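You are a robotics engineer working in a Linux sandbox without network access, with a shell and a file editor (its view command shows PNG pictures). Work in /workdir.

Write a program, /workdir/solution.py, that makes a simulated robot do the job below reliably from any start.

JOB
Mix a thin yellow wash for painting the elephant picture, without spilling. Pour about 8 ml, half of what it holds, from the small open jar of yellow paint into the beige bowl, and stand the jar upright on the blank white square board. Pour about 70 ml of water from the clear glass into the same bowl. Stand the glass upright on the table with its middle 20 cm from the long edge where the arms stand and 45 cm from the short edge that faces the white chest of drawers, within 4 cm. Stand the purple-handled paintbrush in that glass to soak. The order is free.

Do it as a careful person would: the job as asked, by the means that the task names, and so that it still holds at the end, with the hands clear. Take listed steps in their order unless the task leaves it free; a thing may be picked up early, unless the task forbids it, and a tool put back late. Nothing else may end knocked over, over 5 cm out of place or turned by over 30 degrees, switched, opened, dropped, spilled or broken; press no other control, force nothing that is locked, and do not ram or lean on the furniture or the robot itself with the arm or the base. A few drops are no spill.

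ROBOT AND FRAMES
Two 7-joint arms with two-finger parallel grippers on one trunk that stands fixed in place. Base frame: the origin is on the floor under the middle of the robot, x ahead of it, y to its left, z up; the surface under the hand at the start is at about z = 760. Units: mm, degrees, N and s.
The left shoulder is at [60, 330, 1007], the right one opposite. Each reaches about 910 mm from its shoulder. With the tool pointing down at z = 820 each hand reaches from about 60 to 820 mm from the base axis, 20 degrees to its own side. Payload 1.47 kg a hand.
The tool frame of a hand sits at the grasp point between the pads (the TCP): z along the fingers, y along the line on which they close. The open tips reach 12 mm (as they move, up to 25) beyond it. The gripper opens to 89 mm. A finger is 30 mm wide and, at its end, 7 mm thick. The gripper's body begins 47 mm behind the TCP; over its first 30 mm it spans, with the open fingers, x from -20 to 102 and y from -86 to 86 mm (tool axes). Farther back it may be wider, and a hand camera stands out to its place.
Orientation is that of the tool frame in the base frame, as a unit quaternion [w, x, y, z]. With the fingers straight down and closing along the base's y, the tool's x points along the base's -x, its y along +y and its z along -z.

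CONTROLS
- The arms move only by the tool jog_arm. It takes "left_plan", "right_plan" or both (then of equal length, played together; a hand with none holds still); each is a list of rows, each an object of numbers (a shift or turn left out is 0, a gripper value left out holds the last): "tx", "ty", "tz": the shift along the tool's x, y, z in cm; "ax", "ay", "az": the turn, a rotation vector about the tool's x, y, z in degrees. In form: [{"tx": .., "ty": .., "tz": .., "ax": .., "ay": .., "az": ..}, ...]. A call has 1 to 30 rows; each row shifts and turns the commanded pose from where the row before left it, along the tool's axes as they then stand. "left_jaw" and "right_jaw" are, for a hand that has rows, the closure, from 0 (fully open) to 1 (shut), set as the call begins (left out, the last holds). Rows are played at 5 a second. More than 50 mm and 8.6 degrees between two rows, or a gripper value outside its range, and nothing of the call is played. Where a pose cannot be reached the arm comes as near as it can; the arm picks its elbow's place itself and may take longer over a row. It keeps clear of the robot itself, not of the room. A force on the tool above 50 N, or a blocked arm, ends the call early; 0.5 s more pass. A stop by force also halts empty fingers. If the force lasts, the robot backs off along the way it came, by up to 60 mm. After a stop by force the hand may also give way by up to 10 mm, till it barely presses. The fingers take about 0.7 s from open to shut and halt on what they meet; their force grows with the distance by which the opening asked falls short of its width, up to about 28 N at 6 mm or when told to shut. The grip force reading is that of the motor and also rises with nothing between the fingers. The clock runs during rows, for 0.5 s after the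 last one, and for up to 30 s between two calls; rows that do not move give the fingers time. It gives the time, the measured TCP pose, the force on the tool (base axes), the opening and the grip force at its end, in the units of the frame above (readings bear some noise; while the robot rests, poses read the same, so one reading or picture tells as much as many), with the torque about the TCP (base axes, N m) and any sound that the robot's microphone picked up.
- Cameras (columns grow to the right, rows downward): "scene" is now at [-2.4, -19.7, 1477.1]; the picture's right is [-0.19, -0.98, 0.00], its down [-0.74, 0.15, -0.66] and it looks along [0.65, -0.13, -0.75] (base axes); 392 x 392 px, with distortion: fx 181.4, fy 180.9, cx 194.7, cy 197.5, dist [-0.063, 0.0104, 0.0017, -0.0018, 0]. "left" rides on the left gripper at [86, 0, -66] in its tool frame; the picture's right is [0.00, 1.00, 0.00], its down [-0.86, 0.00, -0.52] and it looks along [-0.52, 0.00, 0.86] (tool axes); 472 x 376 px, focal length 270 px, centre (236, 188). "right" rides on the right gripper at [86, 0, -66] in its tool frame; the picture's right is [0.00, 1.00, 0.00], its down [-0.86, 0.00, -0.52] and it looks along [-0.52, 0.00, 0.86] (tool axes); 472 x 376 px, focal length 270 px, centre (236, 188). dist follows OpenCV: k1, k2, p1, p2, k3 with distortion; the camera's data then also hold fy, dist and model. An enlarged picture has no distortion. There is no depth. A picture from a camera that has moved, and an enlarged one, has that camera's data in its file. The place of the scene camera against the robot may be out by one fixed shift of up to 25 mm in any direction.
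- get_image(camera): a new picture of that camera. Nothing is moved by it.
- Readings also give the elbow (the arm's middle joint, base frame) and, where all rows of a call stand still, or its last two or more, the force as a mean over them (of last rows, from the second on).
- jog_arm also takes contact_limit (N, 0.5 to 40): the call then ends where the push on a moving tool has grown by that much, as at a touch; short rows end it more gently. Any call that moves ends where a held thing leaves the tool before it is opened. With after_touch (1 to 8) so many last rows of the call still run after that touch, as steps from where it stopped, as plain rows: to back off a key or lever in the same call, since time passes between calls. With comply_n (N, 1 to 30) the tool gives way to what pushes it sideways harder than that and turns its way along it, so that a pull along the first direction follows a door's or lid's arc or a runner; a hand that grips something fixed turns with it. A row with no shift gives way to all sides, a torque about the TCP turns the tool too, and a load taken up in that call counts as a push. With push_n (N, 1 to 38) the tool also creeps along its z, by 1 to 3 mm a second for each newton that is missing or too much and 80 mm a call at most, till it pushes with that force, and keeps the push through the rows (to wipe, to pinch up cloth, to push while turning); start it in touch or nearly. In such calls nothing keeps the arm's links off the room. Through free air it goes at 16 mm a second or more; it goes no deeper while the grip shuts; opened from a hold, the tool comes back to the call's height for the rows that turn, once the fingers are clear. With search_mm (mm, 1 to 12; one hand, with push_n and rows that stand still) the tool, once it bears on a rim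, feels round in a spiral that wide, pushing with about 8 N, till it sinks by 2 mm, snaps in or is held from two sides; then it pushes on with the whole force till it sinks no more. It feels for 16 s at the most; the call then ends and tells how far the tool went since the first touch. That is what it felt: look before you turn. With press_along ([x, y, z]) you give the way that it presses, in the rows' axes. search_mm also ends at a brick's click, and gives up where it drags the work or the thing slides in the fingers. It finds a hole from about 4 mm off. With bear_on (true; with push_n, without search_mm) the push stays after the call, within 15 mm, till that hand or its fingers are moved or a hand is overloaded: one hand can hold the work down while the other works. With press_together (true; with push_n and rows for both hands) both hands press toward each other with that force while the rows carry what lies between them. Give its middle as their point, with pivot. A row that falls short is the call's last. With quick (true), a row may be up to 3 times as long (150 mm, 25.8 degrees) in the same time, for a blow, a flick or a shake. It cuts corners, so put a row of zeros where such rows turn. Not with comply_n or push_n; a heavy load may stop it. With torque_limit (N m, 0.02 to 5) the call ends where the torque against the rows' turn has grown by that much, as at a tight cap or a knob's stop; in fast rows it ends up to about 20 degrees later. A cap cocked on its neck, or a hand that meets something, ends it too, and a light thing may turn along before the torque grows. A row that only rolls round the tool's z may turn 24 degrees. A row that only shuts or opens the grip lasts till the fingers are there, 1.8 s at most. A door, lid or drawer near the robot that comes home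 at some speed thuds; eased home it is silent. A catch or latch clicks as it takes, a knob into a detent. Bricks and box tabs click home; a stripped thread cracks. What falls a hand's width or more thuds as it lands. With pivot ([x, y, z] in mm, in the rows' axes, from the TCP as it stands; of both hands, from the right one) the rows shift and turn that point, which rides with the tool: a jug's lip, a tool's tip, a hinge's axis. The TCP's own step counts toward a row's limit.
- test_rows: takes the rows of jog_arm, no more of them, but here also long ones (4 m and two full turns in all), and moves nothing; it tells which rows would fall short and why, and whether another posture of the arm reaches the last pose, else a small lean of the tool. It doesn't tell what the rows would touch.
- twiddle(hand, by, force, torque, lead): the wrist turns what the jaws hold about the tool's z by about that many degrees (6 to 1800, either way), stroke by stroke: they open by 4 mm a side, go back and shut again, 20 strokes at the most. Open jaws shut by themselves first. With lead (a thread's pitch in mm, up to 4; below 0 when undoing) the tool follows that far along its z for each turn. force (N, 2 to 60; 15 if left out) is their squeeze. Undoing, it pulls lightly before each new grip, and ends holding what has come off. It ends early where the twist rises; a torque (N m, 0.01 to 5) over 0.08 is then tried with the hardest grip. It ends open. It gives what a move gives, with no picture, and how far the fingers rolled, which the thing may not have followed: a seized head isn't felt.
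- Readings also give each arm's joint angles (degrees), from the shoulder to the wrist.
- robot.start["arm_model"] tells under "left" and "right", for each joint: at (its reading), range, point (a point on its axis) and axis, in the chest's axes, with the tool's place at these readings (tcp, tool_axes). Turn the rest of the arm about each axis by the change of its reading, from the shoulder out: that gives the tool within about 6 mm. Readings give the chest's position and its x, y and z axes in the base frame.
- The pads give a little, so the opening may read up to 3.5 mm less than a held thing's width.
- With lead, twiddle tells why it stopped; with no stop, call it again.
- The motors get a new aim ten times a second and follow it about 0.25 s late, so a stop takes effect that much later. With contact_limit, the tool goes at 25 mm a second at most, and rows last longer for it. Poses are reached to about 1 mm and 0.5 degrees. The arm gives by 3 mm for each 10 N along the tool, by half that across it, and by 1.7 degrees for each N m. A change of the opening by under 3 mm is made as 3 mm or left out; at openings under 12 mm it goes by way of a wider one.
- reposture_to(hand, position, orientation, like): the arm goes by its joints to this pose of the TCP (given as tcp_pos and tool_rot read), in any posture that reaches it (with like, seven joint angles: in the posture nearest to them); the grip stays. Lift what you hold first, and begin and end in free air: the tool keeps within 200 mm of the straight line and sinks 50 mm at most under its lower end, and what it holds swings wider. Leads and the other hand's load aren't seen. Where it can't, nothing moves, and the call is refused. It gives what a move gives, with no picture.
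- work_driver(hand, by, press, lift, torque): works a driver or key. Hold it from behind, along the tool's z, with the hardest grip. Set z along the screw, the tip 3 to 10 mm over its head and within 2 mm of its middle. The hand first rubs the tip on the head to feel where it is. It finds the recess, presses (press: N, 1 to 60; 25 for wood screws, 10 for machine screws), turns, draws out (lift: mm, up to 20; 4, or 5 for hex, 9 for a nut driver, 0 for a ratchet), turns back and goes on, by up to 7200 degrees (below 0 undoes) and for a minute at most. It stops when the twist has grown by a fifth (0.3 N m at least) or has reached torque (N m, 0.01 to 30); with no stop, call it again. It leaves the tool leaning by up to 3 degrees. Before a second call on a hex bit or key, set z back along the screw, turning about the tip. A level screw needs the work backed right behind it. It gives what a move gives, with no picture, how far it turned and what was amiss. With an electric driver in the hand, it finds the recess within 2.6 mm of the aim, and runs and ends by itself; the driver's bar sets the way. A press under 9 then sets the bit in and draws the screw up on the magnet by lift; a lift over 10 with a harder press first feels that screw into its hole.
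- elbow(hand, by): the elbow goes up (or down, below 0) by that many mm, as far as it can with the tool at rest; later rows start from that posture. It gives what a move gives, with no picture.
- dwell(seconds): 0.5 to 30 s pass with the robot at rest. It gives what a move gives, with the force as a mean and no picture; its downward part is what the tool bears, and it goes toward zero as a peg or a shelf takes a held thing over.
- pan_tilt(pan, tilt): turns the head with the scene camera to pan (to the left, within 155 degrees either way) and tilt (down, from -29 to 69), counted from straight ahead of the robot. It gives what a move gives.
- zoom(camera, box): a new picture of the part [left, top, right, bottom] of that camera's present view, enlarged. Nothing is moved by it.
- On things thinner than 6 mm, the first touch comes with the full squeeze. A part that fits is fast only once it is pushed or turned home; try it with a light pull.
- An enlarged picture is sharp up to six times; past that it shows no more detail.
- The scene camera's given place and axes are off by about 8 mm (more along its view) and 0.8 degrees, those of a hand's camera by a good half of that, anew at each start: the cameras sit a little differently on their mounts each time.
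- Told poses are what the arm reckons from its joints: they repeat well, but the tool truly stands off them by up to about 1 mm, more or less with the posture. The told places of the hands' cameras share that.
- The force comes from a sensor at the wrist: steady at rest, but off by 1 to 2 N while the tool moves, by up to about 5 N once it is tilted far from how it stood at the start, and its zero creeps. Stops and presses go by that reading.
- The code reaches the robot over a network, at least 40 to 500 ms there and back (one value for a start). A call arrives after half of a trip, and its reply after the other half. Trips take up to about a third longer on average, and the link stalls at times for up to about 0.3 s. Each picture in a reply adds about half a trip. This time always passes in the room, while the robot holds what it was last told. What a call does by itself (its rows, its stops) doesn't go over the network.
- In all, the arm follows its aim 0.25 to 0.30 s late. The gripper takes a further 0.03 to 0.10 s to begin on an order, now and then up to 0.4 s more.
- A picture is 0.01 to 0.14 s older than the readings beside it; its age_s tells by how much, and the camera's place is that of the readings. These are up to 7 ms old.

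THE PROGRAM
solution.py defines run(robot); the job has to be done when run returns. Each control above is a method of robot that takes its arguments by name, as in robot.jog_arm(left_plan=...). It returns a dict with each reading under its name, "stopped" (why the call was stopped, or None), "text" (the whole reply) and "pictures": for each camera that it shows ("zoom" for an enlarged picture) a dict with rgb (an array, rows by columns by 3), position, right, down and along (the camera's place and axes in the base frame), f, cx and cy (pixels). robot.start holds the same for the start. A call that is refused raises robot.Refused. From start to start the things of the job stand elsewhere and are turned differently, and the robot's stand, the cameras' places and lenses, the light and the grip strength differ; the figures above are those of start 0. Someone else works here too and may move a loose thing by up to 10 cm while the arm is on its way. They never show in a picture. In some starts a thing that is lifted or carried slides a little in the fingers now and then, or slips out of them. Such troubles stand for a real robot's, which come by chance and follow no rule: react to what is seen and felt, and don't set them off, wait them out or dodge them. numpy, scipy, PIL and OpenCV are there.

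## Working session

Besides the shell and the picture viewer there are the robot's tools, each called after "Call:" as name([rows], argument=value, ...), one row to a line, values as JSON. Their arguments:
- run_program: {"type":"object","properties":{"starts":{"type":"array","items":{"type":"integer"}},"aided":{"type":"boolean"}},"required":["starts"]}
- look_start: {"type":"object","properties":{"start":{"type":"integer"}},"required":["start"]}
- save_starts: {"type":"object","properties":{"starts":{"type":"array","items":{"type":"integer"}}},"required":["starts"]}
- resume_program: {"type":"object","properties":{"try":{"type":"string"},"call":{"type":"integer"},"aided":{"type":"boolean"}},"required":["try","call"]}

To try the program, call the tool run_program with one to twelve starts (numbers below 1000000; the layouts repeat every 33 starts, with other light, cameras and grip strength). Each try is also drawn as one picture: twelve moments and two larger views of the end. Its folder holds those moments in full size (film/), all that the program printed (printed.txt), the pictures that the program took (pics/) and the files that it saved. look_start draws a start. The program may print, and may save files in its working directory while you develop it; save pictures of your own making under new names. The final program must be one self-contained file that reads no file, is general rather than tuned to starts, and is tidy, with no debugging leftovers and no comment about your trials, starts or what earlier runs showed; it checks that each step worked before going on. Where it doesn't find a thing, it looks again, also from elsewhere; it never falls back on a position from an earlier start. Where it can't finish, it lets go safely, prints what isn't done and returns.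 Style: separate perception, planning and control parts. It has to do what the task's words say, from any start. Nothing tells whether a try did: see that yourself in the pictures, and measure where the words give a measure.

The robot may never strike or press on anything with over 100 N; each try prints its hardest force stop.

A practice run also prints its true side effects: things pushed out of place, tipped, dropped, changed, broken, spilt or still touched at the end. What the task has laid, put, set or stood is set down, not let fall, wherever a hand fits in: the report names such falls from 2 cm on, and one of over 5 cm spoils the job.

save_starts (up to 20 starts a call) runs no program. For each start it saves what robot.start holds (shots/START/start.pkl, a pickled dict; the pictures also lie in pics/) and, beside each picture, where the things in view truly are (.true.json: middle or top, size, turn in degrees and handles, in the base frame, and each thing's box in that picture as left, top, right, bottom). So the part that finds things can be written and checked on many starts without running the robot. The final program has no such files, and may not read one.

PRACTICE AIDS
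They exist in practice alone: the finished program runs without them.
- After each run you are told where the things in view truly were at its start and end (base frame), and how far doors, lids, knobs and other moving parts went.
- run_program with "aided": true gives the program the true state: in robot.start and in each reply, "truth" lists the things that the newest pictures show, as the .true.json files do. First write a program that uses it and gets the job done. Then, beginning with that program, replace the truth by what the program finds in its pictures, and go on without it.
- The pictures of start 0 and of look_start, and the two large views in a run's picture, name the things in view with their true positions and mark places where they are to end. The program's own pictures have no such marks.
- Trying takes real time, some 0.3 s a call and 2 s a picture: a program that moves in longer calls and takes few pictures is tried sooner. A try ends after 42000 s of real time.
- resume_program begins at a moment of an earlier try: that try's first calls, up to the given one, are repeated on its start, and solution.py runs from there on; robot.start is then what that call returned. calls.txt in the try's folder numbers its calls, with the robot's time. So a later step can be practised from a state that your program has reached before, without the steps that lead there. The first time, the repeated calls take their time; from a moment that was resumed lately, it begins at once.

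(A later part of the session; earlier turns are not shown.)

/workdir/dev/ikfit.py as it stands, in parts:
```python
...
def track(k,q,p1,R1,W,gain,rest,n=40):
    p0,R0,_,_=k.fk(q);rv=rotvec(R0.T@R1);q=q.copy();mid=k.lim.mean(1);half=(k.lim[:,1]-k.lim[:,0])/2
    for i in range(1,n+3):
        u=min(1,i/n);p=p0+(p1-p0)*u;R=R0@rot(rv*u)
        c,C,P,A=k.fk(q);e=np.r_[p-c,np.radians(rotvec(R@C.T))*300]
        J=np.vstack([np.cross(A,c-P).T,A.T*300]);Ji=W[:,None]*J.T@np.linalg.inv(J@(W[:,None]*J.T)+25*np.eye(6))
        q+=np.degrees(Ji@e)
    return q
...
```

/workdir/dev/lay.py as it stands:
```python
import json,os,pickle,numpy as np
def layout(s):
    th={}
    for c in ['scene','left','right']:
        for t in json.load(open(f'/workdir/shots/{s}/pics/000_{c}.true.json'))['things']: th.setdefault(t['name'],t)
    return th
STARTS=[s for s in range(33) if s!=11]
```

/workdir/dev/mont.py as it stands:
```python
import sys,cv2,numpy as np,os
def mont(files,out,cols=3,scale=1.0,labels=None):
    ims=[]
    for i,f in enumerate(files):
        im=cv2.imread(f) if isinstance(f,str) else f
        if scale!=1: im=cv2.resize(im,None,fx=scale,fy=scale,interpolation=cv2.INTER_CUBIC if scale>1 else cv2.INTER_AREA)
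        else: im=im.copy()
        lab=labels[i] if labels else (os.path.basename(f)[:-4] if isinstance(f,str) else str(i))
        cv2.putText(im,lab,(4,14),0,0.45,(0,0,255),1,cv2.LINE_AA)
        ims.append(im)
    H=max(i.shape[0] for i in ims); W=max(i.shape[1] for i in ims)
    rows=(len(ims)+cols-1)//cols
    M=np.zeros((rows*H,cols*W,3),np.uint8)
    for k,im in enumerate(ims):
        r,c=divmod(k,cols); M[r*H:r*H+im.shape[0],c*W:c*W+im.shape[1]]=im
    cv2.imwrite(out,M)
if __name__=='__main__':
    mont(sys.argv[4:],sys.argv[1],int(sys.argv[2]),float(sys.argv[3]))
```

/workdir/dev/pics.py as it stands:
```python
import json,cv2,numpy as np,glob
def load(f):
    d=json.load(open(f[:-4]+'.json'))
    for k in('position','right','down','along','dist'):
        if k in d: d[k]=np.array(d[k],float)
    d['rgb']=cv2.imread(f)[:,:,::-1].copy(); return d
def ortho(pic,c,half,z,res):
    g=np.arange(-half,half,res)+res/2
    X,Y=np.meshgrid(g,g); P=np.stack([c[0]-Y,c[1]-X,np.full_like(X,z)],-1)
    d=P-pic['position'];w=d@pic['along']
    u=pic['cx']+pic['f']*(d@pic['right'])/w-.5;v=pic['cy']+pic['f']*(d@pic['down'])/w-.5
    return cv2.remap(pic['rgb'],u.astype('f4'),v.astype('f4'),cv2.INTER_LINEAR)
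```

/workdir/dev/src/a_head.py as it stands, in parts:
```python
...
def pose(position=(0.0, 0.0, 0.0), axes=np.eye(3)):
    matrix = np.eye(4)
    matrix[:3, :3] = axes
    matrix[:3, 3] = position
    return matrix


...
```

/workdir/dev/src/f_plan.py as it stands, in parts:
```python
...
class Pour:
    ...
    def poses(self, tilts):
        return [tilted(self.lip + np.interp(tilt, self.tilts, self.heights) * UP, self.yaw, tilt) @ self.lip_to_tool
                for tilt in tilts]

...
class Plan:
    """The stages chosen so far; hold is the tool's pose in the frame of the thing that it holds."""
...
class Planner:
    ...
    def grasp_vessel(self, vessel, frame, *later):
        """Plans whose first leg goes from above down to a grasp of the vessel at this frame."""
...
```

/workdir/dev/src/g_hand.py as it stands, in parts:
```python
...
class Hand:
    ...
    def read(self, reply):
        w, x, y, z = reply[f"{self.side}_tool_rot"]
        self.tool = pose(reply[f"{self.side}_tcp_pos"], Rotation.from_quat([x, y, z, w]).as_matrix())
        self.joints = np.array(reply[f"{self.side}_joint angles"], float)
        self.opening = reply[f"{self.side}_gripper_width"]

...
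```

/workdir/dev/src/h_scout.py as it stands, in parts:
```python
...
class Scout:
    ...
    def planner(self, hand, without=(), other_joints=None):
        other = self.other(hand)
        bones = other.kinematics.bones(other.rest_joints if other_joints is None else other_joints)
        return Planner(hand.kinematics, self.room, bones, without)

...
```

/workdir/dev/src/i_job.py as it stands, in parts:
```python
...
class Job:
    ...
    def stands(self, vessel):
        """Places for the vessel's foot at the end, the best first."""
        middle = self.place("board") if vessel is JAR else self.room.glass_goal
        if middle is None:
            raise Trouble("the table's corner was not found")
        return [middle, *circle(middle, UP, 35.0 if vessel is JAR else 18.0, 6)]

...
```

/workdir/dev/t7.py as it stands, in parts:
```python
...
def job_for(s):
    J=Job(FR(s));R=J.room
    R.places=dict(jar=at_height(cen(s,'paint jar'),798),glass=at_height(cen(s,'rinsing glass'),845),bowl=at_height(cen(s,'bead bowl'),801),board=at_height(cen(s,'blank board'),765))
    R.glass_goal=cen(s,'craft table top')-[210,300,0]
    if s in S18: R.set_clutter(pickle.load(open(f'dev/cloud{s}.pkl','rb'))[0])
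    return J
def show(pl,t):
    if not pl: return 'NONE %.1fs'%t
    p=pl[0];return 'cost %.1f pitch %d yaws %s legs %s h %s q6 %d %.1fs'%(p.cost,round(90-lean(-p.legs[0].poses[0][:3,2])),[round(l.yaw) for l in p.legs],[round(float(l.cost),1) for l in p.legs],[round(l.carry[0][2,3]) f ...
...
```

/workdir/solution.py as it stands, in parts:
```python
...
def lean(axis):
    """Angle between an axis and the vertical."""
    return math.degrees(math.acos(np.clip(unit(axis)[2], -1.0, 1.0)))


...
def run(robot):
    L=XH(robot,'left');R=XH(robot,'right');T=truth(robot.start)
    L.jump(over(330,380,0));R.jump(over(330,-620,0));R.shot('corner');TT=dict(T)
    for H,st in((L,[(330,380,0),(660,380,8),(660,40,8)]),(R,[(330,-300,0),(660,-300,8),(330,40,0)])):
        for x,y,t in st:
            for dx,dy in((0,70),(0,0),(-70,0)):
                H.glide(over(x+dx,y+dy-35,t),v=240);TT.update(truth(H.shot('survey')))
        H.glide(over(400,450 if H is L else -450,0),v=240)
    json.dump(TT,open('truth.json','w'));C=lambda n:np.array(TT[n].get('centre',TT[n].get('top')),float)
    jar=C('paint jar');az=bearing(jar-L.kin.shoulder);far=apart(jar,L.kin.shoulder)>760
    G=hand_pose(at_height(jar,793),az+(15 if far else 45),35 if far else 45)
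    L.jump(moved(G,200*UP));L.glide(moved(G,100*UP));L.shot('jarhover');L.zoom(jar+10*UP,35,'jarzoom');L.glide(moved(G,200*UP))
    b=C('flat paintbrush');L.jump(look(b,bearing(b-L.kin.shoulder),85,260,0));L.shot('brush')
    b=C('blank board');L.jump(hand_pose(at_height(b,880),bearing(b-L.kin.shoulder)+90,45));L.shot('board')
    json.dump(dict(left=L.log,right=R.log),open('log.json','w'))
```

```bash
cd /workdir; cat dev/src/g_hand.py dev/src/h_scout.py dev/src/i_job.py
```

```text
# ----------------------------------------------------------------------------------------
# Control: the arms
# ----------------------------------------------------------------------------------------

class Trouble(Exception):
    """A step did not go as planned."""


class Slipped(Trouble):
    """The held thing has left the fingers."""


@dataclass
class Load:
    """What a hand holds: the tool's pose in the thing's frame, and where the thing came from."""

    name: str
    hold: np.ndarray
    origin: np.ndarray


class Hand:
    """One arm with its gripper and camera."""

    ROWS_PER_SECOND, ROWS_PER_CALL = 5.0, 28

    def __init__(self, robot, side):
        start = robot.start
        self.robot, self.side = robot, side
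        self.kinematics = Kinematics(start["arm_model"][side],
                                     pose(start["chest position"], np.array(start["chest axes"]).T))
        self.read(start)
        self.lens = Lens(start["pictures"][side], self.tool)
        self.load = None
        self.rest = hand_pose((300.0, math.copysign(580.0, self.kinematics.shoulder[1]), TRANSIT + 110.0), 0.0, 60.0)
        postures, _ = self.kinematics.postures(self.rest[None])
        self.rest_joints = postures[np.abs(postures[:, 4]).argmin()]

    def read(self, reply):
        w, x, y, z = reply[f"{self.side}_tool_rot"]
        self.tool = pose(reply[f"{self.side}_tcp_pos"], Rotation.from_quat([x, y, z, w]).as_matrix())
        self.joints = np.array(reply[f"{self.side}_joint angles"], float)
        self.opening = reply[f"{self.side}_gripper_width"]

    def call(self, control, **arguments):
        """Runs a control; tells whether it ended at an expected touch."""
        try:
            reply = getattr(self.robot, control)(**arguments)
        except self.robot.Refused as refusal:
            raise Trouble(f"the {self.side} arm refused a move: {refusal}") from refusal
        self.read(reply)
        stop = reply["stopped"] or ""
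        if self.load and ("left the tool" in stop or self.opening < 2.0):
            name, self.load = self.load.name, None
            raise Slipped(f"the {name} slipped out of the fingers")
        if stop and "contact_limit" not in arguments:
            raise Trouble(f"the {self.side} arm stopped: {stop}")
        return bool(stop)

    def play(self, poses, **options):
        """Goes through these poses, one to a row, and rests on the last."""
        rows = []
        for before, after in zip([self.tool, *poses], [*poses, poses[-1], poses[-1]]):
            step = np.linalg.inv(before) @ after
            values = [*step[:3, 3] / 10.0, *rotation_vector(step[:3, :3])]
            rows.append(dict(zip(("tx", "ty", "tz", "ax", "ay", "az"), map(float, values))))
        if self.call("jog_arm", **{f"{self.side}_plan": rows}, **options):
            return True
        length, angle = gap(self.tool, poses[-1])
        if length > 10.0 or angle > 5.0:
            raise Trouble(f"the {self.side} arm fell short of a pose")
        return False

    def glide(self, *goals, speed=110.0, turn_rate=28.0, **options):
        """Goes smoothly through these poses; tells whether a touch ended the way early."""
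        path = np.array([self.tool, *goals])
        lengths, angles = gap(path[:-1], path[1:])
        if lengths.sum() < 0.7 and angles.sum() < 0.5:
            return False
        times = np.r_[0.0, np.cumsum(np.maximum(lengths / speed, angles / turn_rate) + 1e-6)]
        rows = max(2, math.ceil(times[-1] * self.ROWS_PER_SECOND * math.pi / 2.0))
        calls = math.ceil(rows / self.ROWS_PER_CALL)
        eased = (1.0 - np.cos(np.linspace(0.0, math.pi, math.ceil(rows / calls) + 1)[1:])) / 2.0
        for call in range(calls):
            marks = np.interp((call + eased) / calls * times[-1], times, np.arange(len(path)))
            legs = np.minimum(marks.astype(int), len(path) - 2)
            if self.play([between(path[leg], path[leg + 1], [mark - leg])[0] for leg, mark in zip(legs, marks)], **options):
                return True
        return False

    def follow(self, goals, **options):
        """Goes to each of these poses in turn, coming to rest at each."""
        for goal in goals:
            self.glide(goal, **options)

    def lower_onto(self, tool):
        """Feels its way down to where the tool is expected to bear on something; tells whether it does."""
        for _ in range(4):
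            before = self.tool[2, 3]
            if not self.glide(moved(tool, -9.0 * UP), speed=9.0, contact_limit=3.5):
                return False
            if self.tool[2, 3] < tool[2, 3] + 4.0 or self.tool[2, 3] > before - 2.0:
                break
        return True

    def jaws(self, opening):
        if abs(opening - self.opening) > 2.0:
            self.call("jog_arm", **{f"{self.side}_plan": [{"tx": 0.0}] * 7,
                                    f"{self.side}_jaw": 1.0 - opening / FULL_OPENING})

    def wait(self, seconds):
        self.call("dwell", seconds=seconds)

    def travel(self, tool, joints):
        """Takes the empty hand to a pose and a posture, well above the things on the table."""
        self.glide(raised_to(self.tool, TRANSIT - 10.0), speed=150.0)
        self.jaws(FULL_OPENING)
        if np.abs(self.joints - joints).max() > 3.0:
            x, y, z, w = Rotation.from_matrix(tool[:3, :3]).as_quat().tolist()
            self.call("reposture_to", hand=self.side, position=tool[:3, 3].tolist(), orientation=[w, x, y, z],
                      like=joints.tolist())
        self.glide(tool)

    def park(self):
        if gap(self.tool, self.rest)[0] > 20.0:
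            self.travel(self.rest, self.rest_joints)

    def snapshot(self):
        return self.robot.get_image(camera=self.side)["pictures"][self.side]

    def picture(self):
        return Picture(self.snapshot(), self.lens, self.opening)

    def close_up(self, point, radius):
        """An enlarged picture of what lies within this radius of a point."""
        lens, local = self.lens, apply(np.linalg.inv(self.tool), point)
        half = lens.size * np.clip(radius * lens.focal / apply(np.linalg.inv(lens.mount), local)[2] / lens.size[1], 0.09, 0.5)
        middle = np.clip(lens.pixels(lens.mount, local), half, lens.size - half)
        reply = self.robot.zoom(camera=self.side, box=[*(middle - half).tolist(), *(middle + half).tolist()])
        return Picture(reply["pictures"]["zoom"], lens, self.opening)

# ----------------------------------------------------------------------------------------
# Control: looking for things
# ----------------------------------------------------------------------------------------

class Scout:
    """Moves the hand cameras about and keeps the room's record up to date."""

    THINGS = ("bowl", "board", "jar", "glass", "brush")
    MIDDLE, REACH = np.array([620.0, 0.0]), 600.0
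    ROWS = ((290.0, 90.0), (530.0, 90.0), (830.0, 74.0))
    COLUMNS = {"left": (330.0,), "right": (0.0, -330.0)}

    def __init__(self, hands, room):
        self.hands, self.room = hands, room

    def other(self, hand):
        return next(other for other in self.hands if other is not hand)

    def planner(self, hand, without=(), other_joints=None):
        other = self.other(hand)
        bones = other.kinematics.bones(other.rest_joints if other_joints is None else other_joints)
        return Planner(hand.kinematics, self.room, bones, without)

    def visit(self, hand, target, elevations, distance):
        """Points this hand's camera at the target, as steeply as the arm reaches; tells whether it could."""
        yaw = bearing(target - hand.kinematics.shoulder)
        view = self.planner(hand).posture_for([viewpoint(target, yaw + turn, elevation, distance)
                                               for elevation in elevations for turn in (0.0, 90.0, -90.0, 180.0)])
        if view:
            self.other(hand).park()
            hand.travel(*view)
        return bool(view)

    def hover(self, target, distance):
        """Puts the nearer hand's camera over the target and gives that hand."""
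        for hand in sorted(self.hands, key=lambda hand: apart(target, hand.kinematics.shoulder)):
            if self.visit(hand, target, (86.0, 76.0, 66.0, 56.0), distance):
                return hand
        raise Trouble("no camera reaches over a place")

    @staticmethod
    def triplet(hand):
        """Three snapshots a short way apart, for depth."""
        start, snapshots = hand.tool, []
        for shift in ((0.0, 0.0, 0.0), (0.0, math.copysign(60.0, hand.rest[1, 3] - start[1, 3]), 0.0), (-60.0, 0.0, 0.0)):
            hand.glide(moved(start, shift), speed=200.0)
            snapshots.append(hand.snapshot())
        return snapshots

    def survey(self, shift=0.0):
        """Looks over the whole table, and notes its corner, the job's things and all else that stands up."""
        triplets = []
        for hand in self.hands:
            snapshots = [self.triplet(hand) for y in self.COLUMNS[hand.side] for x, elevation in self.ROWS
                         if self.visit(hand, np.array([x + shift, y + shift, TABLE]), (elevation, elevation - 9.0), 450.0)]
            if hand.lens.mount is NOMINAL_MOUNT:
                hand.lens.calibrate(sum(snapshots, []))
            triplets += [[Picture(raw, hand.lens, hand.opening) for raw in raws] for raws in snapshots]
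        points, colours = (np.vstack(part) for part in zip(*map(raised_points, triplets)))
        pictures = [triplet[0] for triplet in triplets]
        if self.room.glass_goal is None:
            self.find_glass_goal(sum(triplets, []))
        for name in self.THINGS:
            found = self.candidates(name, pictures, points, colours, self.MIDDLE, self.REACH)
            if name == "glass":
                frames = (self.inspect(name, place) for place in found)
                found = (frame[:3, 3] for frame in frames if frame is not None)
            place = next(iter(found), None)
            if place is not None:
                self.room.places[name] = place
        self.room.set_clutter(points)

    def find_glass_goal(self, pictures):
        hand = self.hands[SIDES.index("right")]
        for x, y in ((330.0, -620.0), (360.0, -740.0), (260.0, -500.0)):
            if self.visit(hand, np.array([x, y, TABLE]), (90.0,), 460.0):
                pictures = pictures + [hand.picture()]
                corner = find_table_corner(pictures, (450.0, -450.0))
                if corner is not None:
                    self.room.glass_goal = apply(corner, GLASS_FROM_CORNER)
                    return

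    @staticmethod
    def candidates(name, pictures, points, colours, centre, reach):
        """Places where a thing seems to be, best first."""
        if name == "glass":
            return find_glasses(pictures, centre, reach)
        if name == "jar":
            place = find_jar(points, colours)
        elif name == "brush":
            ends = find_handle(pictures, pose(at_height(centre, TABLE + 4.0)), reach)
            place = None if ends is None else ends.mean(axis=0)
        else:
            place = (find_bowl if name == "bowl" else find_board)(pictures, centre, reach)
        return [] if place is None else [place]

    def measure(self, hand, name, place, reach):
        """The frame of a thing that lies under this hand's camera, within reach of a place; None if it isn't there."""
        if name == "jar":
            picture = hand.close_up(place, reach + JAR_RADIUS)
            mouth = measure_jar(picture, place, reach)
            return None if mouth is None else pose(picture.on_plane(picture.project(mouth), place))
        if name == "glass":
            picture = hand.close_up(place, reach + GLASS_RADIUS)
            for guess in find_glasses([picture], place, reach)[:2]:
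                found = measure_glass(picture, pose(guess), (6.0, 6.0, 3.0), 0.5)
                if found:
                    glass, self.room.water_level = found
                    return pose(glass[:3, 3]) if lean(glass[:3, 2]) < 3.5 else glass
            return None
        if name == "brush":
            self.last = picture = hand.close_up(place, reach + BRUSH_LENGTH / 2.0)
            ends = find_handle([picture], pose(at_height(place, TABLE + 3.0)), reach)
            if ends is None:
                return None
            along = unit(ends[0] - ends[1])
            return frame_along(ends[0] - BRUSH_LENGTH * along, along, np.cross(UP, along))
        found = (find_bowl if name == "bowl" else find_board)([hand.picture()], place, reach)
        return None if found is None else pose(found)

    def inspect(self, name, place):
        return self.measure(self.hover(place, 360.0), name, place, 45.0 if name in ("jar", "glass", "brush") else 120.0)

    def guesses(self, name):
        """Places at which to look for a thing: where it was, then ever wider searches."""
        if name in self.room.places:
            last = self.room.places[name]
            yield last
            hand = self.hover(at_height(last, TABLE), 450.0)
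            pictures = [Picture(raw, hand.lens, hand.opening) for raw in self.triplet(hand)]
            yield from self.candidates(name, pictures[:1], *raised_points(pictures), last, 220.0)
        for shift in (40.0, -40.0):
            self.room.places.pop(name, None)
            self.survey(shift)
            if name in self.room.places:
                yield self.room.places[name]

    def locate(self, name):
        """The frame of a thing as it stands now."""
        for place in self.guesses(name):
            frame = self.inspect(name, place)
            if frame is not None:
                self.room.places[name] = apply(frame, (0.0, 0.0, 114.0 if name == "brush" else 0.0))
                return frame
        raise Trouble(f"the {name} was not found")

# ----------------------------------------------------------------------------------------
# Control: the job
# ----------------------------------------------------------------------------------------

PAINT_WANTED, WATER_WANTED = 8.0, 70.0
GLASS_FROM_CORNER = (200.0, 450.0, 0.0)
FLOW_LAG = 3.0


class Job:
    """The job's steps, each checked before the next."""

    def __init__(self, robot):
        self.hands = [Hand(robot, side) for side in SIDES]
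        self.room = Room()
        self.scout = Scout(self.hands, self.room)
        self.paint = 0.0
        self.water = 0.0

    def present(self, hand):
        return [Plan(hand.tool, hand.load.hold, hand.joints[None])]

    def place(self, name):
        if name not in self.room.places:
            self.scout.locate(name)
        return self.room.places[name]

    def stands(self, vessel):
        """Places for the vessel's foot at the end, the best first."""
        middle = self.place("board") if vessel is JAR else self.room.glass_goal
        if middle is None:
            raise Trouble("the table's corner was not found")
        return [middle, *circle(middle, UP, 35.0 if vessel is JAR else 18.0, 6)]

    def choose(self, name, make_plans):
        """The hand with the best plan for picking up a thing, brought to where that plan begins."""
        options = [(plan, hand) for hand in self.hands for plan in make_plans(self.scout.planner(hand, (name,)))[:1]]
        if not options:
            raise Trouble(f"no arm has a way to handle the {name}")
        plan, hand = min(options, key=lambda option: option[0].cost)
        self.scout.other(hand).park()
        hand.travel(raised_to(plan.legs[0].carry[0], TRANSIT), plan.track[0])
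        return hand, plan

    def pick_up(self, vessel, to_pour):
        bowl, stands = self.place("bowl"), self.stands(vessel)
        for _ in range(4):
            frame = self.scout.locate(vessel.name)

            def make_plans(planner):
                stages = [partial(planner.pours, vessel, bowl), partial(planner.set_downs, vessel, stands)]
                return planner.grasp_vessel(vessel, frame, *stages[0 if to_pour else 1:])

            hand, plan = self.choose(vessel.name, make_plans)
            hand.jaws(vessel.opening)
            hand.glide(*plan.legs[0].carry)
            seen = self.scout.measure(hand, vessel.name, frame[:3, 3], 20.0)
            if seen is None or apart(seen[:3, 3], frame[:3, 3]) > 10.0:
                continue
            hover, grasp, lifted = (moved(tool, seen[:3, 3] - frame[:3, 3])
                                    for tool in plan.legs[0].carry + plan.legs[0].poses)
            hand.glide(hover)
            if not hand.glide(grasp, speed=25.0, contact_limit=5.0):
                hand.jaws(0.0)
                if vessel.widths[0] < hand.opening < vessel.widths[1]:
                    hand.load = Load(vessel.name, plan.hold, at_height(seen[:3, 3], TABLE))
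                    hand.glide(lifted, speed=35.0, turn_rate=12.0)
                    return hand
                hand.jaws(vessel.opening)
            hand.glide(hover, speed=40.0)
        raise Trouble(f"the {vessel.name} could not be grasped")

    def check_hold(self, hand, vessel):
        """Measures how the vessel sits in the fingers, and the water in it if it is the glass."""
        expected = hand.tool @ np.linalg.inv(hand.load.hold)
        if vessel is JAR:
            mouth = measure_jar(hand.close_up(expected[:3, 3], 35.0), expected[:3, 3], 20.0)
            found = None if mouth is None else pose(mouth, expected[:3, :3])
        else:
            found = measure_glass(hand.picture(), expected, (4.0, 4.0, 6.0), 0.12)
            found, self.room.water_level = found or (None, None)
        if found is None:
            return
        change = np.linalg.inv(expected) @ found
        tilt = math.degrees(math.atan2(change[0, 2], change[2, 2]))
        if math.hypot(change[0, 3], change[2, 3]) > 4.0 or abs(tilt) > 3.5:
            change = tilted(change[:3, 3] * (1.0, 0.0, 1.0), 0.0, tilt if abs(tilt) > 2.0 else 0.0)
            hand.load.hold = np.linalg.inv(change) @ hand.load.hold

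    def look_ahead(self, hand, name):
        """Finds the bowl or the board from a loaded hand; tells whether it has stayed where it was."""
        last, start = self.room.places[name], hand.tool
        for rise in (0.0, 90.0):
            hand.glide(moved(start, rise * UP))
            seen = self.scout.measure(hand, name, last, 125.0)
            if seen is not None:
                hand.glide(start)
                self.room.places[name] = seen[:3, 3]
                return apart(seen[:3, 3], last) < 20.0
        raise Trouble(f"the {name} is no longer where it was")

    def bring_to_bowl(self, hand, vessel):
        """Leaves the vessel over the bowl, tipped short of pouring, and gives the way to tip it on."""
        for _ in range(4):
            planner = self.scout.planner(hand, (vessel.name,))
            plans = planner.search(self.present(hand), partial(planner.pours, vessel, self.room.places["bowl"]),
                                   partial(planner.set_downs, vessel, self.stands(vessel)))
            if not plans:
                raise Trouble(f"there is no way to pour from the {vessel.name}")
            hand.follow(plans[0].legs[0].carry)
            self.check_hold(hand, vessel)
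            if self.look_ahead(hand, "bowl"):
                bowl = self.room.places["bowl"]
                pour = Pour(vessel, hand.load.hold, bowl, plans[0].legs[0].yaw, planner.near)
                hand.glide(pour.approach, *pour.sweep(0.0, vessel.safe_tilt), speed=80.0, turn_rate=20.0)
                if find_bowl([hand.picture()], bowl, 8.0) is not None:
                    return pour
                hand.glide(*pour.sweep(vessel.safe_tilt, 0.0), pour.approach, speed=80.0, turn_rate=20.0)
        raise Trouble("the bowl did not stay under the lip")

    def pour_paint(self, hand):
        """Tips the jar further in steps, and measures the pool in the bowl after each."""
        pour = self.bring_to_bowl(hand, JAR)
        for tilt in np.arange(100.0, JAR.last_tilt + 1.0, 7.5):
            hand.glide(*pour.sweep(JAR.safe_tilt, tilt), turn_rate=20.0)
            hand.wait(4.0)
            hand.glide(*pour.sweep(tilt, JAR.safe_tilt), turn_rate=35.0)
            hand.wait(3.0)
            self.paint = measure_paint(hand.picture(), self.room.places["bowl"])
            if self.paint > PAINT_WANTED - 0.7:
                break
        hand.glide(*pour.sweep(JAR.safe_tilt, 0.0), pour.approach)

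    def pour_water(self, hand):
        """Pours in one flowing move, since a trickle would run down the glass, and measures what has gone."""
        before, lag = water_at_level(self.room.water_level), FLOW_LAG
        for _ in range(3):
            pour = self.bring_to_bowl(hand, GLASS)
            tilt = min(GLASS.last_tilt, tilt_that_leaves(before - WATER_WANTED + self.water) + lag)
            start = max(GLASS.safe_tilt, tilt_that_leaves(before) - 8.0)
            hand.glide(*pour.sweep(GLASS.safe_tilt, start), turn_rate=15.0)
            rising = np.linspace(start, tilt, math.ceil((tilt - start) / 3.0) + 1)[1:]
            hand.play(pour.poses([*rising, *[tilt] * 5, *np.linspace(tilt, GLASS.safe_tilt, 8)[1:]]))
            hand.glide(*pour.sweep(GLASS.safe_tilt, 0.0), pour.approach, speed=80.0, turn_rate=20.0)
            hand.wait(1.5)
            self.check_hold(hand, GLASS)
            left = water_at_level(self.room.water_level) if self.room.water_level else water_at_tilt(tilt - lag)
            self.water += before - left
            if self.water > WATER_WANTED - 10.0:
                return
            before, lag = left, tilt - tilt_that_leaves(left)

    def set_down(self, hand, vessel, find_places):
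        for _ in range(4):
            planner = self.scout.planner(hand, (vessel.name,))
            plans = planner.search(self.present(hand), partial(planner.set_downs, vessel, find_places()))
            if not plans:
                raise Trouble(f"there is no way to set the {vessel.name} down")
            leg = plans[0].legs[0]
            hand.follow(leg.carry)
            self.check_hold(hand, vessel)
            if vessel is GLASS or self.look_ahead(hand, "board"):
                frame = leg.poses[1] @ np.linalg.inv(plans[0].hold)
                tool = frame @ hand.load.hold
                hand.glide(moved(tool, 60.0 * UP), speed=80.0)
                hand.glide(moved(tool, 22.0 * UP), speed=40.0)
                if not hand.lower_onto(tool):
                    raise Trouble(f"the {vessel.name} met no support")
                self.room.places[vessel.name] = frame[:3, 3]
                hand.load = None
                hand.jaws(vessel.opening)
                hand.glide(moved(hand.tool, 80.0 * UP), speed=50.0)
                return
        raise Trouble(f"the place for the {vessel.name} did not stay put")

    def do_paint(self):
        hand = self.pick_up(JAR, self.paint < PAINT_WANTED - 2.0)
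        if self.paint < PAINT_WANTED - 2.0:
            self.pour_paint(hand)
        self.set_down(hand, JAR, partial(self.stands, JAR))

    def do_water(self):
        hand = self.pick_up(GLASS, self.water < WATER_WANTED - 10.0)
        if self.water < WATER_WANTED - 10.0:
            self.pour_water(hand)
        self.set_down(hand, GLASS, partial(self.stands, GLASS))

    def pick_up_brush(self):
        glass = self.place("glass")
        for _ in range(4):
            brush = self.scout.locate("brush")
            hand, plan = self.choose("brush", lambda planner: planner.grasp_brush(
                brush, (135.0,), partial(planner.insertions, glass)))
            hand.jaws(BRUSH_OPENING)
            hand.glide(*plan.legs[0].carry)
            seen = self.scout.measure(hand, "brush", self.room.places["brush"], 30.0)
            if seen is None:
                continue
            grasp = seen @ plan.hold
            length, angle = gap(grasp, plan.legs[0].poses[0])
            if length > 12.0 or angle > 8.0:
                continue
            hand.glide(moved(grasp, 45.0 * UP))
            hand.glide(moved(grasp, 12.0 * UP), speed=40.0)
            hand.lower_onto(grasp)
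            hand.glide(moved(hand.tool, 1.2 * UP))
            hand.jaws(0.0)
            if 2.5 < hand.opening < 9.5:
                hand.load = Load("brush", plan.hold, seen)
                hand.glide(moved(grasp, 45.0 * UP), speed=40.0)
                return hand
            hand.jaws(BRUSH_OPENING)
        raise Trouble("the brush could not be grasped")

    def check_brush_hold(self, hand, picture):
        """Measures how the brush sits in the fingers, from a picture taken at its side."""
        expected = hand.tool @ np.linalg.inv(hand.load.hold)
        middle = apply(expected, (0.0, 0.0, BRUSH_LENGTH - HANDLE_LENGTH / 2.0))
        ends = find_handle([picture], frame_along(middle, hand.tool[:3, 1], hand.tool[:3, 0]), 50.0, 0.45)
        if ends is None:
            raise Trouble("the brush is not to be seen in the fingers")
        lower, upper = sorted(ends, key=lambda end: end @ expected[:3, 2])
        along = unit(upper - lower)
        found = frame_along(lower - (BRUSH_LENGTH - HANDLE_LENGTH) * along, along, expected[:3, 1])
        hand.load.hold = np.linalg.inv(found) @ hand.tool

    def do_brush(self):
        hand = self.pick_up_brush()
        watcher, glass = self.scout.other(hand), self.room.places["glass"]
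        planner = self.scout.planner(hand)
        for plan in planner.search(self.present(hand), partial(planner.insertions, glass)):
            view = self.scout.planner(watcher, (), plan.track).watch(glass + 60.0 * UP, plan.legs[0].yaw)
            if view:
                break
        else:
            raise Trouble("there is no way to bring the brush into the glass")
        watcher.travel(*view)
        hand.follow(plan.legs[0].carry)
        picture = watcher.close_up(glass + 85.0 * UP, 135.0)
        self.check_brush_hold(hand, picture)
        if not any(apart(place, glass) < 12.0 for place in find_glasses([picture], glass, 30.0)):
            raise Trouble("the glass is no longer where it was")
        over, mouth, floor, away = insertion_poses(glass, plan.legs[0].yaw, hand.load.hold)
        hand.glide(over)
        hand.glide(mouth, speed=40.0)
        hand.glide(floor, speed=25.0, contact_limit=4.0)
        hand.load = None
        hand.jaws(30.0)
        hand.glide(away, speed=50.0)
        watcher.close_up(glass + 40.0 * UP, 120.0)
        watcher.park()

    def run(self):
        self.scout.survey()
        for step in (self.do_paint, self.do_water, self.do_brush):
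            step()
        for hand in self.hands:
            hand.park()


def run(robot):
    Job(robot).run()
```

```bash
cd /workdir; cat dev/off.py dev/t7.py; ls runs | tail -40
```

```text
import sys,glob,json,pickle,time,os
sys.path.insert(0,'/workdir/dev')
from lay import layout,STARTS
from pics import load
from mont import mont
for f in sorted(glob.glob('/workdir/dev/src/[a-f]_*.py')): exec(compile(open(f).read(),f,'exec'))
np.set_printoptions(precision=2,suppress=True,linewidth=200)
def tool_of(d,h):
    q=d[h+'_tool_rot'];return pose(d[h+'_tcp_pos'],Rotation.from_quat([*q[1:],q[0]]).as_matrix())
def lenses(s,run=None):
    d=pickle.load(open(f'/workdir/shots/{s}/start.pkl','rb'));L={}
    for h in SIDES:
        L[h]=Lens(d['pictures'][h],tool_of(d,h));fs=[f for r in('018','014') for f in sorted(glob.glob(f'/workdir/runs/{r}_start{s}/pics/*_{h}.png'))[1:(10 if r=='018' else 4)]]
        L[h].calibrate([load(f) for f in fs[:9]])
    return L
def survey(s):
    L=lenses(s);fs=sorted(glob.glob(f'/workdir/runs/018_start{s}/pics/*.png'))[3:]
    P=[Picture(load(f),L['right' if 'right' in f else 'left'],88.7) for f in fs]
    for p,f in zip(P,fs): p.file=f
    return P
S18=[0,9,14,16,18,21,29,30,31,32]
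def cen(s,n):
    t=layout(s)[n];return np.array(t.get('centre',t.get('top')),float)
exec(open('/workdir/dev/off.py').read())
for f in sorted(glob.glob('/workdir/dev/src/[g-i]_*.py')): exec(compile(open(f).read(),f,'exec'))
class FR:
    def __init__(s,n): s.start=pickle.load(open(f'shots/{n}/start.pkl','rb'))
def job_for(s):
    J=Job(FR(s));R=J.room
    R.places=dict(jar=at_height(cen(s,'paint jar'),798),glass=at_height(cen(s,'rinsing glass'),845),bowl=at_height(cen(s,'bead bowl'),801),board=at_height(cen(s,'blank board'),765))
    R.glass_goal=cen(s,'craft table top')-[210,300,0]
    if s in S18: R.set_clutter(pickle.load(open(f'dev/cloud{s}.pkl','rb'))[0])
    return J
def show(pl,t):
    if not pl: return 'NONE %.1fs'%t
    p=pl[0];return 'cost %.1f pitch %d yaws %s legs %s h %s q6 %d %.1fs'%(p.cost,round(90-lean(-p.legs[0].poses[0][:3,2])),[round(l.yaw) for l in p.legs],[round(float(l.cost),1) for l in p.legs],[round(l.carry[0][2,3]) for l in p.legs],abs(p.track[:,5]).min(),t)
if __name__=='__main__':
  print([round(water_at_tilt(t)) for t in (40,50,55,60,62,65,70)],water_at_level(32),water_at_level(50),tilt_that_leaves(water_at_level(32)-70))
  for s in map(int,sys.argv[1:]):
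    J=job_for(s);R=J.room
    if s==0:
        print([h.rest_joints for h in J.hands])
        for h in J.hands:
            pl=J.scout.planner(h)
            for y in Scout.COLUMNS[h.side]:
                for x,el in Scout.ROWS:
                    tg=np.array([x,y,760.]);yaw=bearing(tg-h.kinematics.shoulder);v=pl.posture_for([viewpoint(tg,yaw+sh,e,450) for e in (el,el-9) for sh in(0,90,-90,180)]);print(x,y,v and (v[0][:3,3],v[1].round()))
    for v,h in((JAR,J.hands[0]),(GLASS,J.hands[1])):
        t=time.time();pl=J.scout.planner(h,(v.name,))
        print(s,v.name,show(pl.grasp_vessel(v,pose(R.places[v.name]),partial(pl.pours,v,R.places['bowl']),partial(pl.set_downs,v,J.stands(v))),time.time()-t))
003_start0
004_start0
005_start0
006_start0
006_start33
006_start5
007_start5
008_start5
009_start38
010_start38
011_start38
012_start38
013_start38
014_start0
014_start1
014_start14
014_start16
014_start18
014_start2
014_start3
014_start4
015_start0
016_start1
016_start2
016_start3
016_start4
016_start6
016_start7
017_start0
018_start0
018_start14
018_start16
018_start18
018_start21
018_start29
018_start30
018_start31
018_start32
018_start9
```

```bash
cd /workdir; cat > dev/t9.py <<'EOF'
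exec(open('/workdir/dev/t7.py').read().split("if __name__")[0])
for s in map(int,sys.argv[1:]):
    J=job_for(s);R=J.room
    print(s,{k:v[:2].round().tolist() for k,v in R.places.items()})
    for h in J.hands:
        v=JAR
        pl=J.scout.planner(h,(v.name,))
        t=time.time();a=pl.grasp_vessel(v,pose(R.places[v.name]));print(' ',h.side,len(a),show(a,time.time()-t))
        t=time.time();a=pl.grasp_vessel(v,pose(R.places[v.name]),partial(pl.pours,v,R.places['bowl']));print(' ',h.side,len(a),show(a,time.time()-t))
        t=time.time();a=pl.grasp_vessel(v,pose(R.places[v.name]),partial(pl.pours,v,R.places['bowl']),partial(pl.set_downs,v,J.stands(v)));print(' ',h.side,len(a),show(a,time.time()-t))
EOF
python3 dev/t9.py 15 22 32 20 21
```

```text
15 {'jar': [539.0, 101.0], 'glass': [750.0, -205.0], 'bowl': [287.0, -136.0], 'board': [367.0, 322.0]}
  left 80 cost 0.1 pitch 30 yaws [34] legs [0.0] h [840] q6 58 0.2s
  left 0 NONE 3.2s
  left 0 NONE 3.2s
  right 80 cost 0.1 pitch 30 yaws [102] legs [0.0] h [840] q6 57 0.2s
  right 16 cost 2.9 pitch 30 yaws [92, 100] legs [0.0, 0.5] h [840, 859] q6 36 3.3s
  right 10 cost 3.6 pitch 30 yaws [92, 100, 120] legs [0.0, 0.5, 0.0] h [840, 859, 859] q6 36 3.9s
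22 {'jar': [518.0, 45.0], 'glass': [754.0, -276.0], 'bowl': [285.0, -132.0], 'board': [346.0, 285.0]}
  left 80 cost 0.1 pitch 30 yaws [-92] legs [0.0] h [840] q6 58 0.3s
  left 0 NONE 3.3s
  left 0 NONE 3.3s
  right 80 cost 0.1 pitch 30 yaws [99] legs [0.0] h [840] q6 57 0.3s
  right 16 cost 2.9 pitch 30 yaws [99, 101] legs [0.0, 0.5] h [840, 859] q6 36 3.4s
  right 10 cost 3.3 pitch 30 yaws [99, 101, 141] legs [0.0, 0.5, 0.0] h [840, 859, 859] q6 36 4.0s
32 {'jar': [516.0, 52.0], 'glass': [755.0, -352.0], 'bowl': [291.0, -190.0], 'board': [360.0, 228.0]}
  left 80 cost 0.1 pitch 30 yaws [29] legs [0.0] h [840] q6 58 0.3s
  left 0 NONE 3.3s
  left 0 NONE 3.3s
  right 80 cost 0.1 pitch 30 yaws [100] legs [0.0] h [840] q6 57 0.3s
  right 16 cost 3.6 pitch 35 yaws [100, 111] legs [0.0, 0.6] h [840, 860] q6 42 3.2s
  right 10 cost 4.4 pitch 30 yaws [100, 91, 111] legs [0.0, 0.7, 0.0] h [840, 880, 880] q6 41 4.0s
20 {'jar': [570.0, 220.0], 'glass': [800.0, -205.0], 'bowl': [376.0, -129.0], 'board': [381.0, 78.0]}
  left 80 cost 0.1 pitch 30 yaws [-72] legs [0.0] h [840] q6 58 0.3s
  left 1 cost 6.1 pitch 35 yaws [8, -155] legs [0.0, 0.6] h [840, 860] q6 0 3.5s
  left 6 cost 7.4 pitch 35 yaws [8, -155, -155] legs [0.0, 0.6, 0.0] h [840, 860, 860] q6 0 3.5s
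  right 80 cost 0.1 pitch 30 yaws [107] legs [0.0] h [840] q6 59 0.2s
  right 16 cost 1.5 pitch 30 yaws [97, 112] legs [0.0, 0.5] h [840, 859] q6 38 3.4s
  right 10 cost 1.7 pitch 30 yaws [97, 112, 112] legs [0.0, 0.5, 0.0] h [840, 859, 859] q6 38 3.9s
21 {'jar': [739.0, 169.0], 'glass': [820.0, -354.0], 'bowl': [422.0, -158.0], 'board': [455.0, 34.0]}
  left 80 cost 0.1 pitch 30 yaws [47] legs [0.0] h [840] q6 57 0.3s
  left 9 cost 4.4 pitch 30 yaws [-3, -133] legs [0.0, 0.5] h [840, 859] q6 2 3.8s
  left 10 cost 5.5 pitch 30 yaws [7, -133, -133] legs [0.0, 0.5, 0.0] h [840, 859, 859] q6 2 3.8s
  right 80 cost 0.2 pitch 30 yaws [66] legs [0.0] h [840] q6 24 0.2s
  right 16 cost 1.6 pitch 30 yaws [66, 105] legs [0.0, 0.5] h [840, 859] q6 24 3.4s
  right 10 cost 1.8 pitch 30 yaws [66, 125, 125] legs [0.0, 0.5, 0.0] h [840, 859, 859] q6 24 4.1s
```

```bash
cd /workdir; sed -i 's/self.last = picture = /picture = /' dev/src/h_scout.py; cat > dev/src/z_dev.py <<'EOF'


# ---- DEV ONLY ----
import time as _time, traceback as _tb, json as _json, pickle as _pickle, sys as _sys
_LOG = open("log.txt", "w")
_T = {"clock": 0.0, "truth": {}, "pics": 2, "calls": 0}
_NAMES = dict(jar='paint jar', glass='rinsing glass', bowl='bead bowl', board='blank board', brush='flat paintbrush')
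np.set_printoptions(precision=1, suppress=True, linewidth=220)


def _fmt(v):
    if isinstance(v, np.ndarray):
        return f"{v[:3, 3]}z{np.round(v[:3, 2], 2).tolist()}" if v.shape == (4, 4) else str(v) if v.size < 10 else f"array{v.shape}"
    if isinstance(v, float): return f"{v:.2f}"
    if isinstance(v, Hand): return v.side
    if isinstance(v, Vessel): return v.name
    if isinstance(v, Plan): return f"Plan(cost {v.cost:.1f} yaws {[round(l.yaw) for l in v.legs]} pitch {90 - lean(-v.legs[0].poses[0][:3, 2]) if v.legs else 0:.0f} q6 {abs(v.track[:, 5]).min():.0f})"
    if isinstance(v, (tuple, list)): return "(" + ", ".join(map(_fmt, v[:5])) + ")"
    if isinstance(v, (str, int, bool, type(None), dict)): return str(v)
    return type(v).__name__


def _log(*a):
    print(f"[{_T['clock']:6.1f} c{_T['calls']} p{_T['pics']}]", *a, file=_LOG, flush=True)


class _Robot:
    def __init__(self, robot):
        self._r, self.start, self.Refused = robot, robot.start, robot.Refused

    def __getattr__(self, name):
        def call(**kw):
            _T["calls"] += 1
            r = getattr(self._r, name)(**kw)
            _T["clock"] = r.get("clock", _T["clock"])
            _T["pics"] += len(r.get("pictures") or {})
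            for t in r.get("truth") or []:
                _T["truth"][t["name"]] = t
            if r.get("stopped"): _log("  STOP", name, r["stopped"][-90:])
            return r
        return call


def _watch(owner, name):
    old = owner[name] if isinstance(owner, dict) else getattr(owner, name)

    def new(*a, **k):
        args = a if isinstance(owner, dict) else a[1:]
        try:
            r = old(*a, **k)
        except Exception as e:
            _log(name, _fmt(args), "RAISED", repr(e))
            raise
        extra = ""
        for x in args:
            key = x.name if isinstance(x, Vessel) else x
            if isinstance(key, str) and _NAMES.get(key) in _T["truth"]:
                t = _T["truth"][_NAMES[key]]
                extra = f" | true {t.get('centre', t.get('top'))}"
            if isinstance(x, Hand) and x.load: extra += f" w {x.opening} hold {_fmt(x.load.hold)}"
        _log(name, _fmt(args), "->", _fmt(r), extra)
        return r
    if isinstance(owner, dict): owner[name] = new
    else: setattr(owner, name, new)


for _o, _ns in ((Scout, "survey measure locate"), (Job, "choose pick_up check_hold look_ahead bring_to_bowl pour_paint pour_water set_down pick_up_brush check_brush_hold do_brush"),
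                (globals(), "measure_paint measure_glass measure_jar tilt_that_leaves find_table_corner")):
    for _n in _ns.split():
        if isinstance(_o, dict) and _n in _o or hasattr(_o, _n): _watch(_o, _n)


def run(robot):
    t0 = _time.process_time()
    job = Job(_Robot(robot))
    try:
        job.run()
    except Exception:
        _tb.print_exc(file=_LOG); _LOG.flush()
        print("CRASH", _tb.format_exc()[-400:])
    _pickle.dump(dict(places=job.room.places, clutter=job.room.clutter, goal=job.room.glass_goal,
                      lenses={h.side: vars(h.lens) for h in job.hands}), open("state.pkl", "wb"))
    print(f"paint {job.paint:.1f} water {job.water:.0f} clock {_T['clock']:.0f} calls {_T['calls']} pics {_T['pics']} cpu {_time.process_time() - t0:.0f}")
EOF
cat > build.sh <<'EOF'
#!/bin/sh
cd /workdir
if [ "$1" = dev ]; then cat dev/src/[a-z]_*.py > solution.py; else cat dev/src/[a-y]_*.py > solution.py; fi
python3 -c "import ast;ast.parse(open('/workdir/solution.py').read())" && wc -l solution.py
EOF
chmod +x build.sh; mv build.sh dev/; dev/build.sh dev
```

```text
1649 solution.py
```

Call:
run_program(starts=[0], aided=true)

```text
start 0: the program ran to its end; ended at 357 s after 168 calls; force stops 0; side effects: none; picture: runs/019_start0/film.png
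truly, at the start (base frame, mm): paint jar middle [664.0, 386.0, 779.0], turned 1.0 degrees; bead bowl middle [291.0, 10.0, 781.0], turned 151.0 degrees; blank board middle [431.0, 263.0, 762.0], turned 155.0 degrees; rinsing glass middle [765.0, -136.0, 803.0], turned 117.0 degrees; craft table top top [620.0, 150.0, 760.0], turned -90.0 degrees; flat paintbrush middle [568.0, 46.0, 767.0], turned 45.0 degrees; eraser middle [520.0, -150.0, 766.0], turned -65.0 degrees; tape roll middle [530.0, -37.0, 763.0], turned 96.0 degrees; dryer switch middle [676.0, -285.0, 810.0], slid to -0.0 (shut 0.0, open 16.0); mixing cup middle [650.0, -95.0, 776.0], turned -90.0 degrees; colouring pencil middle [571.0, -373.0, 763.0], turned -2.0 degrees; craft dryer middle [669.0, -283.0, 783.0], turned 160.0 degrees; pencil middle [634.0, -42.0, 763.0], turned -14.0 degrees; colouring pencil middle [577.0, -404.0, 763.0], turned 1.0 degrees; colouring pencil middle [583.0, -434.0, 763.0], turned 4.0 degrees; stick-on mirror middle [532.0, 469.0, 762.0], turned -90.0 degrees
truly, at the end (base frame, mm): paint jar middle [427.0, 261.0, 784.0], turned -48.0 degrees; bead bowl middle [291.0, 10.0, 781.0], turned 151.0 degrees; blank board middle [431.0, 263.0, 762.0], turned 155.0 degrees; rinsing glass middle [412.0, -152.0, 803.0], turned 67.0 degrees; craft table top top [620.0, 150.0, 760.0], turned -90.0 degrees; flat paintbrush middle [568.0, 46.0, 767.0], turned 45.0 degrees; tape roll middle [530.0, -37.0, 763.0], turned 96.0 degrees; pencil middle [634.0, -42.0, 763.0], turned -14.0 degrees; elephant picture middle [631.0, 129.0, 762.0], turned -107.0 degrees; mixing cup middle [650.0, -95.0, 776.0], turned -90.0 degrees; eraser middle [520.0, -150.0, 766.0], turned -65.0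 degrees; paint jar lid middle [672.0, 173.0, 770.0], turned -90.0 degrees; paint jar middle [797.0, 40.0, 779.0], turned -80.0 degrees; marker cap middle [593.0, 285.0, 766.0], turned 75.0 degrees; marker pen middle [644.0, 272.0, 766.0], turned 75.0 degrees; craft dryer middle [669.0, -283.0, 783.0], turned 160.0 degrees
truly, parts that move: dryer switch slides from 0 (shut) to 16 (open) mm: -0 at the start, -0 to -0 on the way, -0 at the end; glue pump slides from 0 (shut) to 13 (open) mm: -0 at the start, -0 to -0 on the way, -0 at the end; shavings drawer slides from 0 (shut) to 52 (open) mm: -0 at the start, -0 to -0 on the way, -0 at the end
CRASH on.py", line 1560, in run
    step()
    ~~~~^^
  File "solution.py", line 1616, in new
    r = old(*a, **k)
  File "solution.py", line 1532, in do_brush
    hand = self.pick_up_brush()
  File "solution.py", line 1616, in new
    r = old(*a, **k)
  File "solution.py", line 1517, in pick_up_brush
    raise Trouble("the brush could not be grasped")
<run_path>.Trouble: the brush could not be grasped

paint 9.5 water 72 clock 356 calls 168 pics 54 cpu 25
```

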